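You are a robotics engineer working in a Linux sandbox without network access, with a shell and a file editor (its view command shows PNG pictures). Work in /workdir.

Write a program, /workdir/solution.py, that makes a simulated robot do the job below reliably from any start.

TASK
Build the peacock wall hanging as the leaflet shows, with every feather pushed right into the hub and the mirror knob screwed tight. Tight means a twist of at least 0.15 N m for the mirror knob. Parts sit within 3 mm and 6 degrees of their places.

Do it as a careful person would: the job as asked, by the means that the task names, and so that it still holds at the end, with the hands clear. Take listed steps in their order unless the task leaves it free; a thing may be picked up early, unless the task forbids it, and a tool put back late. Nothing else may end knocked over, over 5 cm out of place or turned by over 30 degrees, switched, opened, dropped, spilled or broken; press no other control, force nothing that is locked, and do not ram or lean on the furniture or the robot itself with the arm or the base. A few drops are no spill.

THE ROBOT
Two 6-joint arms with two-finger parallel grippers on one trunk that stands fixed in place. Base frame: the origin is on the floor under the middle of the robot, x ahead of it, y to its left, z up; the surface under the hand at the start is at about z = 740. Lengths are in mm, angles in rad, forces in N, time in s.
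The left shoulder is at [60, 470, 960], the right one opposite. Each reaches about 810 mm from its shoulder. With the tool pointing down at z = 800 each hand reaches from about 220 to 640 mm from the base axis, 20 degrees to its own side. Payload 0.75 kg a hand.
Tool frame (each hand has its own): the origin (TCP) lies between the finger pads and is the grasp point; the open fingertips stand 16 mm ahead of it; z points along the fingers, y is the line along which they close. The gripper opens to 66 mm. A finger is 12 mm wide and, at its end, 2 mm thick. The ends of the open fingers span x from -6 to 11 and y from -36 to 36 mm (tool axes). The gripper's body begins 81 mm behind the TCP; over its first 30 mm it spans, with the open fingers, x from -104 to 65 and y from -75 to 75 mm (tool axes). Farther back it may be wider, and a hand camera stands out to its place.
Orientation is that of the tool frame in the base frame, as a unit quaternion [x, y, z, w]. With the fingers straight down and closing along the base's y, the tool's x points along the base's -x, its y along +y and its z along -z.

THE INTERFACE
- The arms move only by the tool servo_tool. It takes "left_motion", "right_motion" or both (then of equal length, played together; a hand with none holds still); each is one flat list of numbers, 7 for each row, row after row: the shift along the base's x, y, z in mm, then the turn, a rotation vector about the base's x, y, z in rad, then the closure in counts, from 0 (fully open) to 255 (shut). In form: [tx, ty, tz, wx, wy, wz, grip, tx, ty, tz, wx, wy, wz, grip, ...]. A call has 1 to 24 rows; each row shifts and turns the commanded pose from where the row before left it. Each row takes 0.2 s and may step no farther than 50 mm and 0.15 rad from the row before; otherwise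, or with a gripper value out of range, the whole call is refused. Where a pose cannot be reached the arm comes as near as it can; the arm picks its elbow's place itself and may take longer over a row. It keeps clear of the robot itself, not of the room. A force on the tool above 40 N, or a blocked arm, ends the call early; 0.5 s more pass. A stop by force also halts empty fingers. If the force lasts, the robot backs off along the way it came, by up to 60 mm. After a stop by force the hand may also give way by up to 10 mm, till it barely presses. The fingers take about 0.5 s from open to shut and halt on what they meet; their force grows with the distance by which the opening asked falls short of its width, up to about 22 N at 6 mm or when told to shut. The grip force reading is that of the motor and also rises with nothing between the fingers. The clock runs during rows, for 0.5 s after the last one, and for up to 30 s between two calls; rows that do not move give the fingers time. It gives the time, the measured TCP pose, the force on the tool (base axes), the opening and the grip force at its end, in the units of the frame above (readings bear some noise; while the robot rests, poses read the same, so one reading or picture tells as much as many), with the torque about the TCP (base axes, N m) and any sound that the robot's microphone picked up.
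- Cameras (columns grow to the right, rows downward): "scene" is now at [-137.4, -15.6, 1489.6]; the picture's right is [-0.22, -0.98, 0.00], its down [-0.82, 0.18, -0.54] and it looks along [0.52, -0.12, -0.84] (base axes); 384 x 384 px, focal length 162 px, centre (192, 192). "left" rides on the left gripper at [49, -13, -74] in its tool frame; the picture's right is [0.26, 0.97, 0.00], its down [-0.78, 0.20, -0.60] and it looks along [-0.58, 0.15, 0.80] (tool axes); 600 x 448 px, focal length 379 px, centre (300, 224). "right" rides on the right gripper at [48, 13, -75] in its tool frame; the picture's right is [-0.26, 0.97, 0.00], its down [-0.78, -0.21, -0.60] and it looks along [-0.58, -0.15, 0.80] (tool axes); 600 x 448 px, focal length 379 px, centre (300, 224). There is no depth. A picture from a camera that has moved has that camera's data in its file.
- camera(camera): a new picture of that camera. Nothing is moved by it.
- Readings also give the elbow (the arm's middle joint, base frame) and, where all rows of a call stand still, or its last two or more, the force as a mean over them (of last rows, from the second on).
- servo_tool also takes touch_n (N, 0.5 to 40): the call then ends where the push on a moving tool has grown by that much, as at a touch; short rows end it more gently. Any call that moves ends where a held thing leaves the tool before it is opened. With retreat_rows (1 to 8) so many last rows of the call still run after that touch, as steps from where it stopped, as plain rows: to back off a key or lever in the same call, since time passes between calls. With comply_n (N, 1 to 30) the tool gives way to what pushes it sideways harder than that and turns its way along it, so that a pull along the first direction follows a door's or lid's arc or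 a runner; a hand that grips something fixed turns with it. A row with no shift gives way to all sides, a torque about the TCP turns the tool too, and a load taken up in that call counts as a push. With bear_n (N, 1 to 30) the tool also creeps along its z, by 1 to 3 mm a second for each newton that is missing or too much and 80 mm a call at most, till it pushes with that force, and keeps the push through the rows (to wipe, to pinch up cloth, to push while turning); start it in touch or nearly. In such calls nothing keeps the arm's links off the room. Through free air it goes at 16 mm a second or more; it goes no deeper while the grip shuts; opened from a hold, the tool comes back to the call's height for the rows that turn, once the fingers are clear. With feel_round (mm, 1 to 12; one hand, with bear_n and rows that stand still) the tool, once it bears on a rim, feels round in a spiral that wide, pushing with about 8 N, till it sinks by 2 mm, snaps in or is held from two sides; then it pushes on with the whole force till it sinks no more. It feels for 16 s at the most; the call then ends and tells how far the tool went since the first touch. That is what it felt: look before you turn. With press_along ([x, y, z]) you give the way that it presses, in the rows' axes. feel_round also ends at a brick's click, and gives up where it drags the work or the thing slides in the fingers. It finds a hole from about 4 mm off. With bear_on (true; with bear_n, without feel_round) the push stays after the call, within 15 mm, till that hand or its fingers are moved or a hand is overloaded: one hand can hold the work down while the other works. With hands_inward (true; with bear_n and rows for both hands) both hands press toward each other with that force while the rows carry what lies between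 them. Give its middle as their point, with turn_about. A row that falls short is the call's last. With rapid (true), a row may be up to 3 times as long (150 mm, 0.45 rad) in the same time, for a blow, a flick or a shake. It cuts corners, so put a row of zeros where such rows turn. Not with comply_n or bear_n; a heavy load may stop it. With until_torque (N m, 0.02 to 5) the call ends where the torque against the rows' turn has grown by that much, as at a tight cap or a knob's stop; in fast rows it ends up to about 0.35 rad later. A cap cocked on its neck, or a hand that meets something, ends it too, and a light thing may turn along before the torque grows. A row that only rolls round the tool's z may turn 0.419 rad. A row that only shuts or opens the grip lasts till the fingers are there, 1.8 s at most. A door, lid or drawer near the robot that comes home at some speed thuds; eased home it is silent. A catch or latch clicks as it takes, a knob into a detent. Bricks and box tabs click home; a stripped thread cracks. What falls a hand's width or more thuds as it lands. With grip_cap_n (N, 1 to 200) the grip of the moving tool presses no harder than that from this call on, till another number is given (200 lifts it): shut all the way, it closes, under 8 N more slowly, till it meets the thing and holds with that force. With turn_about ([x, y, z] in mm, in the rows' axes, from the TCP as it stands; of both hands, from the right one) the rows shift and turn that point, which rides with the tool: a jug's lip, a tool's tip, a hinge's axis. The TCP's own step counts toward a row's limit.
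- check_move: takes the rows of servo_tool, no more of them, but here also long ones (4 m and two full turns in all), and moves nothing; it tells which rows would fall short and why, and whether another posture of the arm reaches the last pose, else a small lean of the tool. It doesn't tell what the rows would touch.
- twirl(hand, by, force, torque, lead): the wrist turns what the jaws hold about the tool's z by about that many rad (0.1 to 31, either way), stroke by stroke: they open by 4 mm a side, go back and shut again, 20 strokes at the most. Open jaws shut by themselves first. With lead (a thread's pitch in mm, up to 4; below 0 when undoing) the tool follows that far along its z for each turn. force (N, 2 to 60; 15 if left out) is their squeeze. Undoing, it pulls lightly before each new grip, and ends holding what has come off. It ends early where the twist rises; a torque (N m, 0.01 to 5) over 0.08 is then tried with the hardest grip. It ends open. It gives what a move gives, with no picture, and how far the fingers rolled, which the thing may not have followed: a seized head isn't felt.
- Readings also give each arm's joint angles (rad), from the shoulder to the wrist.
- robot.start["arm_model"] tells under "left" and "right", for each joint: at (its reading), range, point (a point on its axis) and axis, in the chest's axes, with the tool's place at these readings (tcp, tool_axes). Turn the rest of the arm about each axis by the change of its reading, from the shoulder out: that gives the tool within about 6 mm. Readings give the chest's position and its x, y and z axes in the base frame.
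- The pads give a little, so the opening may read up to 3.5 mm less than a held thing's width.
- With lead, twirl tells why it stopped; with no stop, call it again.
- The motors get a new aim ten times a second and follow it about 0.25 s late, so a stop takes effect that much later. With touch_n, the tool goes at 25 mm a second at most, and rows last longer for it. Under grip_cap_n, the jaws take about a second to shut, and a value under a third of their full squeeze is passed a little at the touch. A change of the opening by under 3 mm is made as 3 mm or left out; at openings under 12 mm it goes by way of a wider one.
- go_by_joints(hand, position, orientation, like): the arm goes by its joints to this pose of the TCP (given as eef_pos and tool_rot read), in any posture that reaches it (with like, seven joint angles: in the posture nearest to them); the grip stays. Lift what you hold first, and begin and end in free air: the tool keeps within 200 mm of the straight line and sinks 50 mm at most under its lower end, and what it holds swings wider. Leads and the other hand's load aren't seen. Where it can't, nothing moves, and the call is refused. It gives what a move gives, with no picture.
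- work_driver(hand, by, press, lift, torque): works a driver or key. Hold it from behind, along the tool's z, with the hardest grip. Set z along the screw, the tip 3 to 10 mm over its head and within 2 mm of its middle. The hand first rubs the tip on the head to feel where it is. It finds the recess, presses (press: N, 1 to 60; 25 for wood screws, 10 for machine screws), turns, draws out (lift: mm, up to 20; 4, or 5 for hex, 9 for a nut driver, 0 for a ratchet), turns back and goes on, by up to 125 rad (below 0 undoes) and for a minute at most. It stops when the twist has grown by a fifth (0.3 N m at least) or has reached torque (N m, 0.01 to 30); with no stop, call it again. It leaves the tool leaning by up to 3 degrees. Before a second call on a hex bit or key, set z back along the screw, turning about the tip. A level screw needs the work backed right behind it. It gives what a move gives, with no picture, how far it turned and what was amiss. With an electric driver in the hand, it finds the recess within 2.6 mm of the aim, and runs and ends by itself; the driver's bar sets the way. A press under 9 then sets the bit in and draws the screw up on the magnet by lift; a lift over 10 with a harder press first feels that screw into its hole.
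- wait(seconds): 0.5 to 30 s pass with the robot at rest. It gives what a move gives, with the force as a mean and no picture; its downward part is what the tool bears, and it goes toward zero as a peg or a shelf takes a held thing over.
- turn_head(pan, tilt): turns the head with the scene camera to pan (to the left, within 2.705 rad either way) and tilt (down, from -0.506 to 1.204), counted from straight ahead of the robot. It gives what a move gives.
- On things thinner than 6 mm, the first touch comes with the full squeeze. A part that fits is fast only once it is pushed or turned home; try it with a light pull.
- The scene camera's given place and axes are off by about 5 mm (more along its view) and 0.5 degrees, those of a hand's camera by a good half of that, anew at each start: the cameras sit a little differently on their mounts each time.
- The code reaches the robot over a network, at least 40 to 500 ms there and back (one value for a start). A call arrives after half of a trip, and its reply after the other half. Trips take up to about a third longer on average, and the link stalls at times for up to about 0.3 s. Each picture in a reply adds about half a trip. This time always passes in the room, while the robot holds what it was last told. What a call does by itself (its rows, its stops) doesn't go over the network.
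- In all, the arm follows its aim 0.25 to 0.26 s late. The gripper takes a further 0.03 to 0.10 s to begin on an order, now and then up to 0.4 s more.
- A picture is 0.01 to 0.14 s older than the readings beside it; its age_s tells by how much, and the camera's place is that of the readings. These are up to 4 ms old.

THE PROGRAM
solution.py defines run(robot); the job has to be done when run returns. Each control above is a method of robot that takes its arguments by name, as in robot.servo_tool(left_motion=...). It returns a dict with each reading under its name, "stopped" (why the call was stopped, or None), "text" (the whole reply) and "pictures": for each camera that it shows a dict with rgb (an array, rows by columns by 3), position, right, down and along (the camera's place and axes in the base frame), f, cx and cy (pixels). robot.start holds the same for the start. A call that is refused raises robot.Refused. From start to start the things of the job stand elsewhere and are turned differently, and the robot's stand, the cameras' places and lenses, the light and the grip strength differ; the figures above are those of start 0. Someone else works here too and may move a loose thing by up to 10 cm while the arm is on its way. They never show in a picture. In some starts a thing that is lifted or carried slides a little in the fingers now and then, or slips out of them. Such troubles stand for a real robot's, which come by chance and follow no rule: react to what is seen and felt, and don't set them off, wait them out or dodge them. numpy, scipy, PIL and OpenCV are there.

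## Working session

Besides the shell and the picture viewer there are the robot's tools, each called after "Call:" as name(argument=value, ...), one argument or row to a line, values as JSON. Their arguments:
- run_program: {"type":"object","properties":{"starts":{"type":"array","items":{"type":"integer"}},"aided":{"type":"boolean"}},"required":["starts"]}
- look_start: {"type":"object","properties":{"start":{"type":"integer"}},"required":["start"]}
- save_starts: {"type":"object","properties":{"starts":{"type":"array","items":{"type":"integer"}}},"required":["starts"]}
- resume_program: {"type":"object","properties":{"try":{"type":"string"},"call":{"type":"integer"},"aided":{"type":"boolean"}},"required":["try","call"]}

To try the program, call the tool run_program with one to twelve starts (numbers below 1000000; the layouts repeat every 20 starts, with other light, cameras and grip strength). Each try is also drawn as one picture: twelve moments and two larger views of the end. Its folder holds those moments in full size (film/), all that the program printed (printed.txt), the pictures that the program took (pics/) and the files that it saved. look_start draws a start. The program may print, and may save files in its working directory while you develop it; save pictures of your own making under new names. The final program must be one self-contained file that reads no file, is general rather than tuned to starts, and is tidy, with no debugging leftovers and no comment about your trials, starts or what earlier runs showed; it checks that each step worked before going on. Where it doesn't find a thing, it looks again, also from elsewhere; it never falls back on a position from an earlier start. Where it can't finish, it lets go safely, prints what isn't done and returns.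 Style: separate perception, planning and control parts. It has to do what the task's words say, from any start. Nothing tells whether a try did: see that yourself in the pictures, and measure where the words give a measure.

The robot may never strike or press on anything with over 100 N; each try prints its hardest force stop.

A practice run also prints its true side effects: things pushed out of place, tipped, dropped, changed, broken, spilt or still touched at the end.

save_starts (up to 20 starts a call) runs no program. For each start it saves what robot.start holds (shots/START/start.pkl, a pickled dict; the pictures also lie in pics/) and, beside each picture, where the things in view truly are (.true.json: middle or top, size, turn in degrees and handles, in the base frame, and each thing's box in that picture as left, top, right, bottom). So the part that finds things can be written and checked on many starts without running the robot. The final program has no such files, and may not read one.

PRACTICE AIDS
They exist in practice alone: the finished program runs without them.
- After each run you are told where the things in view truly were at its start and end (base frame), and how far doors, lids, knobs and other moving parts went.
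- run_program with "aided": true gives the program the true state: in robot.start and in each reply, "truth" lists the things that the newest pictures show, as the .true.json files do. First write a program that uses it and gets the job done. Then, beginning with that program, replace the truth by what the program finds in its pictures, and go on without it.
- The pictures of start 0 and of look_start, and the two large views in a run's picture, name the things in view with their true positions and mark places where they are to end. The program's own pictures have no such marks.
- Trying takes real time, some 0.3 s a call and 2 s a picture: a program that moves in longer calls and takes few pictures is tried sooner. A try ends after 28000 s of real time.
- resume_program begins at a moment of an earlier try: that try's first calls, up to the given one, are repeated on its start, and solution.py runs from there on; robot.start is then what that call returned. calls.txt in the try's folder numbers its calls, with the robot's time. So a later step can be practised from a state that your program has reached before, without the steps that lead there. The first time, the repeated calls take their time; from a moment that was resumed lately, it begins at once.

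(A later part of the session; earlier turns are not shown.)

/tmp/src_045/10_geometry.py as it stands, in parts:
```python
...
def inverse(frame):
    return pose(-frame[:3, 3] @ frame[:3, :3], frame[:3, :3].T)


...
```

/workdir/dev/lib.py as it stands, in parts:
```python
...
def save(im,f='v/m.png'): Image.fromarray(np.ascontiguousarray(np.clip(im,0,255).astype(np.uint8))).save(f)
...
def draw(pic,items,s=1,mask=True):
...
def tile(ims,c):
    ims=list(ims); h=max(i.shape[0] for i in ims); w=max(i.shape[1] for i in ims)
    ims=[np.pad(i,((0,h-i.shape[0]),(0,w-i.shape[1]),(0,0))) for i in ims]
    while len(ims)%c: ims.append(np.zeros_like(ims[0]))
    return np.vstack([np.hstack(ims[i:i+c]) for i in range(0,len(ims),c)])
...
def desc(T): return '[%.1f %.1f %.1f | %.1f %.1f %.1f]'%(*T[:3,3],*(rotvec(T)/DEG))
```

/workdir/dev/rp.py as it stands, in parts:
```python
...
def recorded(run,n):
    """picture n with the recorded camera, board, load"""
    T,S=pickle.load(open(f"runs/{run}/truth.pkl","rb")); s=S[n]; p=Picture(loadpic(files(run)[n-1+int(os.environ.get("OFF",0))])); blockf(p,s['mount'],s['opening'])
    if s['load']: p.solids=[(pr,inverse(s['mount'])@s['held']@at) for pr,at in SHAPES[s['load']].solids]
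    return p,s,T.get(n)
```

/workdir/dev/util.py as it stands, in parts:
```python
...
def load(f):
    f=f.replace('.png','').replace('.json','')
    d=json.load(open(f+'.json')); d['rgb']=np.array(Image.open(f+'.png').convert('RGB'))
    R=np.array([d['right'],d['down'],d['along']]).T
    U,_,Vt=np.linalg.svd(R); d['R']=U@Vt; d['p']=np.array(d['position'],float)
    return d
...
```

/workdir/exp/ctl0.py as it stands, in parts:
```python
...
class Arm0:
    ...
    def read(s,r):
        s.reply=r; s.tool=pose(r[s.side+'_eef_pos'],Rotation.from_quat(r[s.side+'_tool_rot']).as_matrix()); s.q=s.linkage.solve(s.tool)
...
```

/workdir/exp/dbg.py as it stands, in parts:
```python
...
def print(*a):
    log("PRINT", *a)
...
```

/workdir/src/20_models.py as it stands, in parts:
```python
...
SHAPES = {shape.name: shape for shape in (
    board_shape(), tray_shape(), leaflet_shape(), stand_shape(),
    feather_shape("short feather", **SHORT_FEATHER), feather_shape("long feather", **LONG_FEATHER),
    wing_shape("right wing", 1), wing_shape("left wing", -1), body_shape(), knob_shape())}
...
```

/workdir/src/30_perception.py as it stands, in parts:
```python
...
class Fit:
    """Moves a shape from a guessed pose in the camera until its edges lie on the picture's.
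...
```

View /workdir/v/m.png

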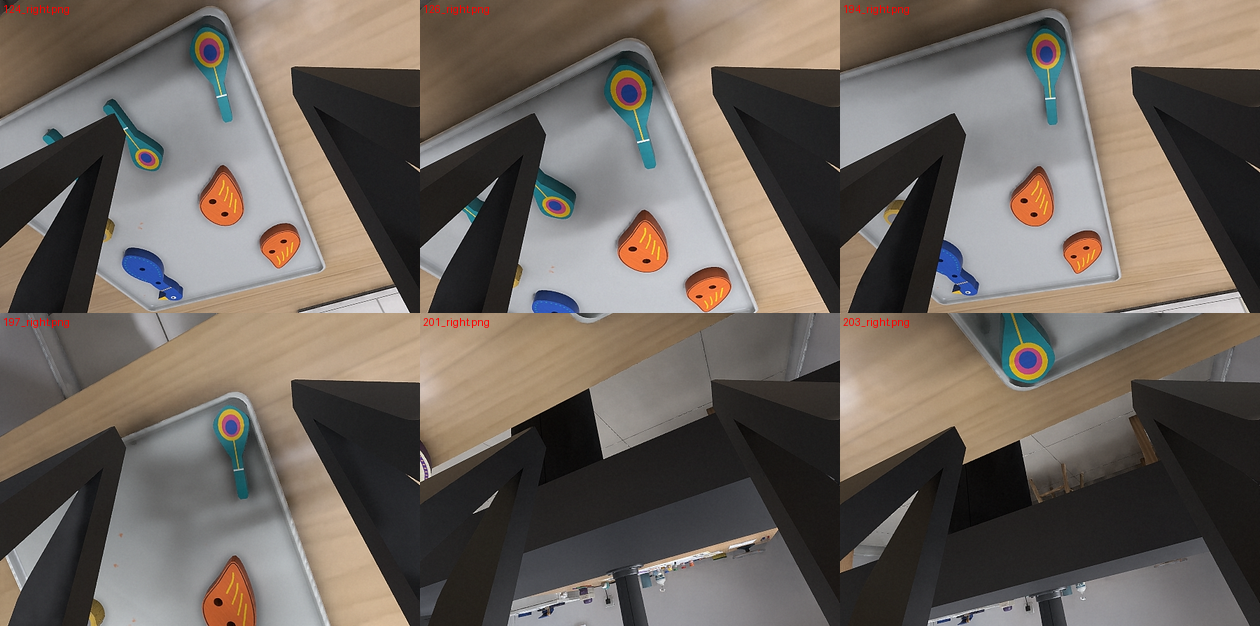

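```bash
cd /workdir; grep "tray " runs/055_start4410/log.txt | head -22 | cut -c1-80; grep "survey\|cal " runs/055_start4410/log.txt | cut -c1-250; grep -n "^def draw" -A10 dev/lib.py; cat > /tmp/t4.py <<'EOF'
exec(open('dev/rp.py').read())
run='055_start4410'; ims=[]
for n in (36,57,59):
    p,s,t=recorded(run,n); T,S=pickle.load(open(f'runs/{run}/truth.pkl','rb'))
    f=Fit(p,SHAPES['tray'],inverse(s['camera'])@S[n+1]['trays'][1],(5,5,5,.01,.01,.1),(6,4,2.5)); print(f.matched,f.expected,desc(s['camera']@f.frame))
    ims.append(draw(p,[(SHAPES['tray'],f.frame)]))
save(tile(ims,3))
EOF
python3 /tmp/t4.py; sed -n '/^def visible_edges/,/^class TopView/p' src/30_perception.py | head -110
```

```text
  23/010     tray 156 189 [439.5 -355.2 737.8 | 0.0 0.0 -2.9]
  25/011     tray 87 91 [438.4 -355.4 738.0 | 0.0 0.0 -2.9]
  28/012     tray 124 148 [417.4 320.2 737.6 | 0.0 0.0 2.5]
  30/013     tray 85 88 [417.5 319.5 738.2 | 0.0 0.0 2.7]
  33/014     tray 98 139 [437.0 -354.7 738.0 | 0.0 0.0 -3.0]
  36/015     tray 33 34 [417.5 319.8 738.2 | 0.0 0.0 2.6]
  38/016     tray 70 73 [417.2 319.9 738.2 | 0.0 0.0 2.7]
  40/017     tray 68 96 [420.4 318.5 738.2 | 0.0 0.0 2.7]
  40/017     tray 30 44 [436.1 -367.9 738.2 | 0.0 0.0 -4.8]
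  42/018     tray 63 76 [418.3 318.8 738.2 | 0.0 0.0 2.6]
  77/028     tray 25 38 [436.6 -368.0 738.2 | 0.0 0.0 -2.9]
 101/036     tray 77 93 [438.3 -366.6 739.0 | 0.0 0.0 -2.8]
 116/041     tray 31 47 [436.4 -373.4 739.0 | 0.0 0.0 -3.0]
 140/049     tray 28 44 [434.5 -373.9 739.0 | 0.0 0.0 -3.2]
 164/057     tray 74 76 [436.4 -374.0 739.3 | 0.0 0.0 -2.7]
 168/059     tray 79 85 [436.8 -373.8 739.6 | 0.0 0.0 -2.8]
 196/066     tray 114 120 [434.9 -357.9 739.5 | 0.0 0.0 -2.6]
 223/075     tray 50 70 [417.0 319.6 738.2 | 0.0 0.0 2.5]
 246/083     tray 55 57 [417.7 320.5 738.2 | 0.0 0.0 2.6]
 281/095     tray 54 54 [415.9 320.9 738.2 | 0.0 0.0 2.5]
 305/103     tray 57 74 [415.1 319.7 738.2 | 0.0 0.0 2.4]
 331/111     tray 27 43 [410.8 318.7 738.3 | 0.0 0.0 2.8]
   8/003 survey 0.6718676090240479 420.0 0.0 160.0 [(np.float32(0.9310443), '[415.0 325.0 740.0 | 0.0 0.0 2.0]'), (np.float32(0.92068243), '[430.0 -355.0 740.0 | 0.0 0.0 -2.0]'), (np.float32(0.901836), '[675.0 -95.0 740.0 | 0.0 0.0 4.0]')]
  10/004 cal left [  2.    3.2   2.  -37.1 -18.4  -2.5] [443.9 45.6 750.3 | 0.0 0.0 163.8]
  12/005 cal left [  1.6   4.4   1.3 -37.8 -18.5 -26.8] [443.2 44.5 750.1 | 0.0 0.0 162.5]
  14/006 cal left [  1.7   4.4  -1.9 -34.9 -17.1 -31.3] [443.0 43.6 750.3 | 0.0 0.0 162.3]
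  17/007 cal right [ -5.5   3.9   2.7  -6.9  17.7 -22.2] [434.7 36.1 750.4 | 0.0 0.0 161.1]
  19/008 cal right [ -5.7   3.5   4.3  -6.3  17.1 -23.4] [434.7 36.1 750.3 | 0.0 0.0 161.2]
  21/009 cal right [ -6.1   5.    1.   -6.2  17.6 -25.6] [435.0 36.2 750.2 | 0.0 0.0 161.3]
10:def draw(pic,items,s=1,mask=True):
11-    im=pic.rgb.copy()
12-    if mask:
13-        e=cv2.morphologyEx(pic.blocked,cv2.MORPH_GRADIENT,np.ones((2,2)))>0; im[e]=(0,255,255)
14-    im=cv2.resize(im,None,fx=s,fy=s,interpolation=cv2.INTER_CUBIC).clip(0,255).astype(np.uint8)
15-    for shape,frame in items:
16-        e=visible_edges(pic,shape,frame)
17-        for uv in pic.project(apply(frame,e['point'])): cv2.circle(im,tuple((uv*s*16-8).astype(int)),int(10+4*s),(255,0,255),-1,cv2.LINE_AA,4)
18-    return im
19-def tile(ims,c):
20-    ims=list(ims); h=max(i.shape[0] for i in ims); w=max(i.shape[1] for i in ims)
78 94 [438.1 -366.6 739.6 | -0.1 -0.0 -2.8]
74 76 [436.1 -374.0 739.9 | -0.1 -0.0 -2.9]
79 85 [436.6 -373.8 740.2 | -0.1 -0.0 -2.9]
def visible_edges(picture, shape, frame):
    """The shape's edge samples that should show; of a wall that faces the camera, its foot."""
    edges = shape.edges.copy()
    outward = np.cross(edges["tangent"], UP)
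    facing = ((inverse(frame)[:3, 3] - edges["point"]) * outward).sum(1) > 0
    edges["point"][facing, 2] -= edges["wall"][facing]
    edges = edges[np.isfinite(edges["point"][:, 2])]
    return edges[picture.shows(apply(frame, edges["point"]), [(prism, frame @ at) for prism, at in shape.solids])]


class Fit:
    """Moves a shape from a guessed pose in the camera until its edges lie on the picture's.

    doubt tells how far the guess may be off: shifts along and turns about the shape's axes.
    """
    PIXEL_NOISE = 1.5

    def __init__(self, picture, shape, guess, doubt, reaches=(12, 8, 5, 3, 2.5)):
        self.shape, self.guess, self.prior = shape, guess, np.diag(np.array(doubt, float) ** -2)
        self.twist, self.information = np.zeros(6), np.zeros((6, 6))
        self.expected = self.matched = 0
        for reach in reaches:
            self.refine(picture, reach)
        self.frame = self.twisted(self.twist)
        self.share = self.matched / max(self.expected, 1)

    def convinces(self, share=0.5):
        return self.share > share and self.matched >= 25

    def twisted(self, twist):
        return self.guess @ pose(twist[:3]) @ turning_about(self.shape.middle, rot(twist[3:]))

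    def twist_to(self, frame):
        change = inverse(self.guess) @ frame
        return np.r_[apply(change, self.shape.middle) - self.shape.middle, rotvec(change)]

    def refine(self, picture, reach):
        frame = self.twisted(self.twist)
        edges = visible_edges(picture, self.shape, frame)
        self.expected, self.matched = len(edges), 0
        if len(edges) < 8:
            return
        points = edges["point"]
        pixels, ahead, aside = (picture.project(apply(frame, points + 0.1 * way))
                                for way in (0, edges["tangent"], np.cross(edges["tangent"], UP)))
        normals = (ahead - pixels)[:, ::-1] * (-1, 1)
        normals /= np.linalg.norm(normals, axis=1, keepdims=True) + 1e-12
        width = np.abs(((aside - pixels) * normals).sum(1)) * 10 * edges["width"]
        offsets, merit = picture.seek_edges(pixels, normals, edges["contrast"], width, reach)
        found = merit > 0.2
        points, normals, targets = points[found], normals[found], (pixels + offsets[:, None] * normals)[found]

        def misses(twist):
            return ((picture.project(apply(self.twisted(twist), points)) - targets) * normals).sum(1)

        miss, slopes = misses(self.twist), derivative(misses, self.twist)
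        for scale in reach * np.array([0.5, 0.35, 0.25, 0.2, 0.17, 0.17]):
            weighted = slopes.T / (1 + (miss / scale) ** 2) / self.PIXEL_NOISE ** 2
            self.information = weighted @ slopes
            self.twist -= np.linalg.solve(self.information + self.prior, weighted @ miss + self.prior @ self.twist)
            miss = misses(self.twist)
        self.matched = int((np.abs(miss) < 1.0).sum())


def tint(rgb):
    """Two channels of colour that do not depend on brightness."""
    logs = np.log(np.asarray(rgb, np.float32) + 12)
    return np.moveaxis(logs @ np.float32([[0.71, 0.41], [-0.71, 0.41], [0, -0.82]]), -1, 0)


@cache
def template(shape, cell):
    """The shape from above, round its middle, and how much each cell counts."""
    radius = int((np.linalg.norm(shape.outline - shape.middle[:2], axis=1).max() + 8) / cell)
    size = 2 * radius + 1
    rgb = np.full((4 * size, 4 * size, 3), COLOURS[shape.ground], np.uint8)
    inside = np.zeros(rgb.shape[:2], np.uint8)
    for colour, outline in shape.patches:
        corners = np.round(((outline - shape.middle)[:, :2] * 4 / cell + 2 * size - 0.5) * 16).astype(np.int32)
        cv2.fillPoly(rgb, [corners], COLOURS[colour], shift=4)
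        cv2.fillPoly(inside, [corners], 1, shift=4)
    weight = np.float32(cv2.distanceTransform(1 - inside, cv2.DIST_L2, 5) < 4 * 7 / cell)
    rgb, weight = (cv2.resize(image, (size, size), interpolation=cv2.INTER_AREA)
                   for image in (cv2.GaussianBlur(rgb, (0, 0), 5 / cell), weight))
    return np.dstack([weight, *(weight * tint(rgb)), weight * (tint(rgb) ** 2).sum(0)])


class TopView:
```

View /workdir/v/m.png

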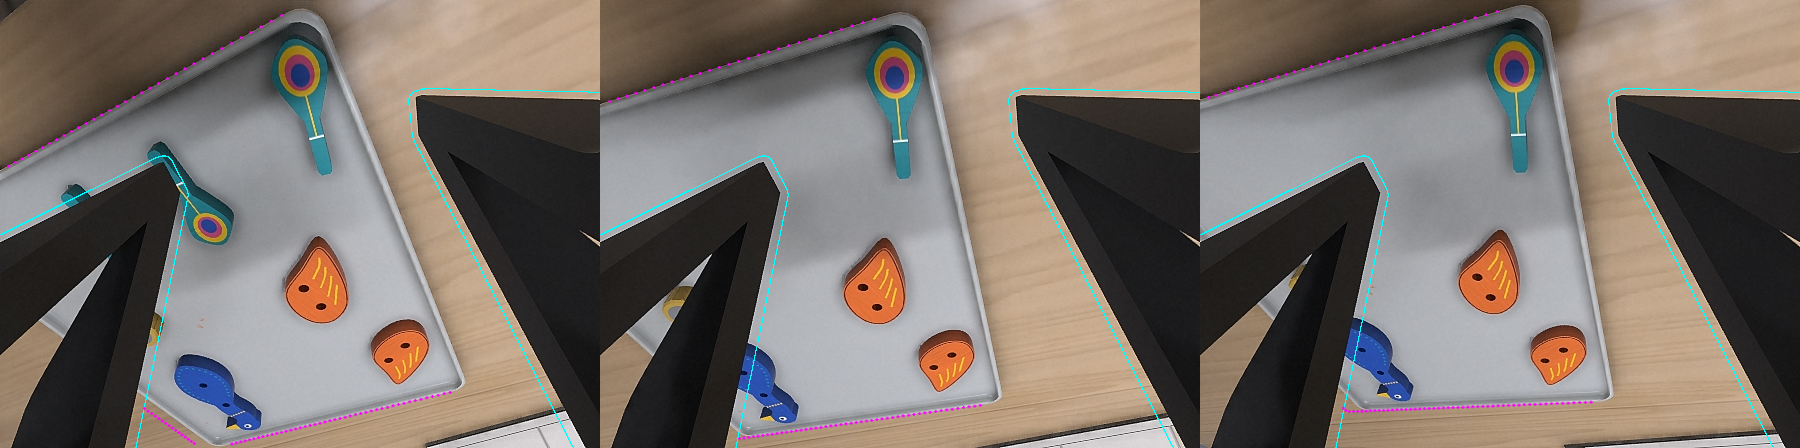

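```bash
cd /workdir; sed -n '/^class Picture/,/^def visible_edges/p' src/30_perception.py; sed -n '/^class Prism/,/^class /p' src/10_geometry.py src/20_models.py | head -50; cat dev/t_tray.py
```

```text
class Picture:
    """One camera picture. Points are given in the camera's frame."""

    def __init__(self, data):
        self.rgb = np.asarray(data["rgb"], np.float32)
        self.f, self.centre = data["f"], np.array([data["cx"], data["cy"]])
        axes = nearest_rotation(np.array([data["right"], data["down"], data["along"]]).T)
        self.read_pose = pose(data["position"], axes)
        self.blocked = np.zeros(self.rgb.shape[:2], np.uint8)
        self.solids = []

    def project(self, points):
        return self.centre + self.f * points[..., :2] / np.maximum(points[..., 2:], 1.0)

    def block(self, corners):
        """Marks what lies behind a convex thing near the camera."""
        hull = cv2.convexHull(np.round(self.project(corners)).astype(np.int32))
        cv2.fillConvexPoly(self.blocked, hull, 1)
        cv2.polylines(self.blocked, [hull], True, 1, 13)

    def shows(self, points, solids=()):
        """Which points are in the picture and hidden by nothing that is known."""
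        pixels, size = self.project(points), np.array(self.blocked.shape[::-1])
        seen = (points[:, 2] > 15) & np.all((pixels > 4) & (pixels < size - 4), 1)
        seen[seen] = self.blocked[tuple(pixels[seen].astype(int).T[::-1])] == 0
        for prism, frame in [*self.solids, *solids]:
            back = inverse(frame)
            eye, rays = back[:3, 3], points[seen] @ back[:3, :3].T
            levels = np.linspace(prism.bottom, prism.top, 2 + int((prism.top - prism.bottom) / 5))
            shares = (levels[:, None] - eye[2]) / np.where(np.abs(rays[:, 2]) < 1e-6, 1e-6, rays[:, 2])
            before = (1 - shares) * np.linalg.norm(rays, axis=1)
            near = prism.distance(eye + shares[..., None] * rays) < np.minimum(0.1 * before - 0.4, 1.2)
            seen[seen] = ~np.any(near & (shares > 0) & (before > 1), 0)
        return seen

    def seek_edges(self, pixels, normals, contrast, width, reach):
        """Looks along normals for steps or lines of given colours: their offsets and strengths."""
        half, rows = 12, np.arange(len(pixels))
        offsets = np.arange(-int(2 * reach) - half, int(2 * reach) + half + 1) * 0.5
        profile = 0
        for aside in (-0.8, 0, 0.8):
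            at = pixels[:, None] - 0.5 + offsets[:, None] * normals[:, None] + aside * normals[:, None, ::-1] * (-1, 1)
            at = at.astype(np.float32)
            profile = profile + cv2.remap(self.rgb, at[..., 0], at[..., 1], cv2.INTER_LINEAR,
                                          borderMode=cv2.BORDER_REPLICATE) / 3
        taps = np.arange(-half, half + 1) * 0.5
        sigma = np.clip(width / 2, 1.1, 2.2)[:, None]
        bell = np.exp(-0.5 * (taps / sigma) ** 2)
        kernel = np.where(width[:, None] > 0, 1 - (taps / sigma) ** 2, taps) * bell
        kernel -= bell * kernel.sum(1, keepdims=True) / bell.sum(1, keepdims=True)
        kernel /= np.maximum(kernel, 0).sum(1, keepdims=True)
        windows = np.lib.stride_tricks.sliding_window_view
        plain, ratio = (np.einsum("ntck,nk->ntc", windows(values, len(taps), 1), kernel)
                        for values in (profile, np.log(profile + 12)))
        weights = contrast @ COLOUR_WEIGHTS
        power = (weights * contrast).sum(1, keepdims=True)
        strength = np.einsum("ntc,nc->nt", ratio, weights / power)
        likeness = strength * np.sqrt(power / (((ratio @ COLOUR_WEIGHTS) * ratio).sum(2) + 1e-9))
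        offsets = offsets[half:-half]
        merit = np.minimum(strength, 1) * np.clip(likeness, 0, 1) ** 2 * np.exp(-0.6 * (offsets / reach) ** 2)
        merit[:, [0, -1]] = 0
        merit[:, 1:-1] *= (strength[:, 1:-1] >= strength[:, :-2]) & (strength[:, 1:-1] > strength[:, 2:])
        peak = merit.argmax(1)
        merit = merit[rows, peak]
        level = windows(profile, 9, 1)[rows, peak + half - 4].mean(-1) + 12
        slope = np.einsum("ntc,nc->nt", plain, weights / level)
        for _ in range(4):
            peak = np.clip(peak, 1, len(offsets) - 2)
            a, b, c = slope[rows, peak - 1], slope[rows, peak], slope[rows, peak + 1]
            fine = offsets[peak] + 0.5 * np.clip(0.5 * (a - c) / np.minimum(a - 2 * b + c, -1e-9), -1, 1)
            peak = peak + (c > b) - ((a > b) & (c <= b))
        return fine, merit


def visible_edges(picture, shape, frame):
class Prism:
    """An upright solid, kept as a map of the distance from its outline."""
    CELL = 0.5
    BORDER = 24

    def __init__(self, outline, bottom, top):
        self.outline, self.bottom, self.top = np.asarray(outline, float), bottom, top
        self.corner = self.outline.min(0) - self.BORDER
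        size = np.ceil((np.ptp(self.outline, axis=0) + 2 * self.BORDER) / self.CELL).astype(int)
        inside = np.zeros(size[::-1], np.uint8)
        corners = np.round(((self.outline - self.corner) / self.CELL - 0.5) * 16).astype(np.int32)
        cv2.fillPoly(inside, [corners], 1, shift=4)
        self.map = self.CELL * (cv2.distanceTransform(1 - inside, cv2.DIST_L2, 5)
                                - cv2.distanceTransform(inside, cv2.DIST_L2, 5))

    def distance(self, points):
        """How far points lie outside of the outline, seen from above; below 0 inside."""
        cells = np.clip((points[..., :2] - self.corner) / self.CELL, 0, np.array(self.map.shape[::-1]) - 1)
        cells = cells.astype(int)
        return self.map[cells[..., 1], cells[..., 0]]


class Shape:
exec(open('dev/rp.py').read())
for run in sys.argv[1:]:
    run=run.split('/')[-1]
    T,S=pickle.load(open(f'runs/{run}/truth.pkl','rb')); L=open(f'runs/{run}/log.txt').read().split('\n')
    sv=[l for l in L if ' survey' in l][-1]; nums=lambda s: list(map(float,re.findall(r'-?\d+\.?\d*',s)))
    n0=min(k for k in T if T[k] and any('board' in t['name'] for t in T[k]) and sum('tray' in t['name'] for t in T[k])==2)
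    tr={t['name']:t for t in T[n0]}
    ks=sorted(S); out=[]
    for name,i in (('long feather tray',0),('peacock piece tray',1)):
        c=np.array(tr[name]['centre'][:2]); e=[]
        first=[k for k in ks if S[k]['trays']]
        for k in (first[0],)+tuple(k for k in (14,40,100) if k in S):
            e.append((np.array(S[k]['trays'][i])[:2,3]-c).round().astype(int).tolist())
        out.append(e)
    b=nums(sv.split('survey')[1])[1:3]
    print(run,'board',(np.array(b)-tr['peacock board']['centre'][:2]).round().astype(int).tolist(),'L',*out[0],'R',*out[1])
```

```bash
cd /workdir && ls && wc -l src/* && cat build.sh && ls runs | tail -20
```

```text
build.sh
dev
exp
pics
resume.sh
runs
shots
solution.py
src
start0
v
   190 src/10_geometry.py
   415 src/20_models.py
   746 src/30_perception.py
   601 src/40_planning.py
   516 src/50_control.py
   347 src/60_job.py
  2815 total
#!/bin/bash
cd /workdir
if [ "$1" = final ]; then cat src/*.py | grep -v '# DBG$' > solution.py; else cat src/*.py exp/am.py $1 exp/dbg.py > solution.py; fi
python3 -m py_compile solution.py && rm -rf __pycache__
053_start3332
054_start3332
055_start4400
055_start4401
055_start4402
055_start4403
055_start4404
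055_start4405
055_start4406
055_start4407
055_start4408
055_start4409
055_start4410
055_start4411
056_start4406
057_start4406
058_start4406
059_start4406
060_start4406
061_start4406
```

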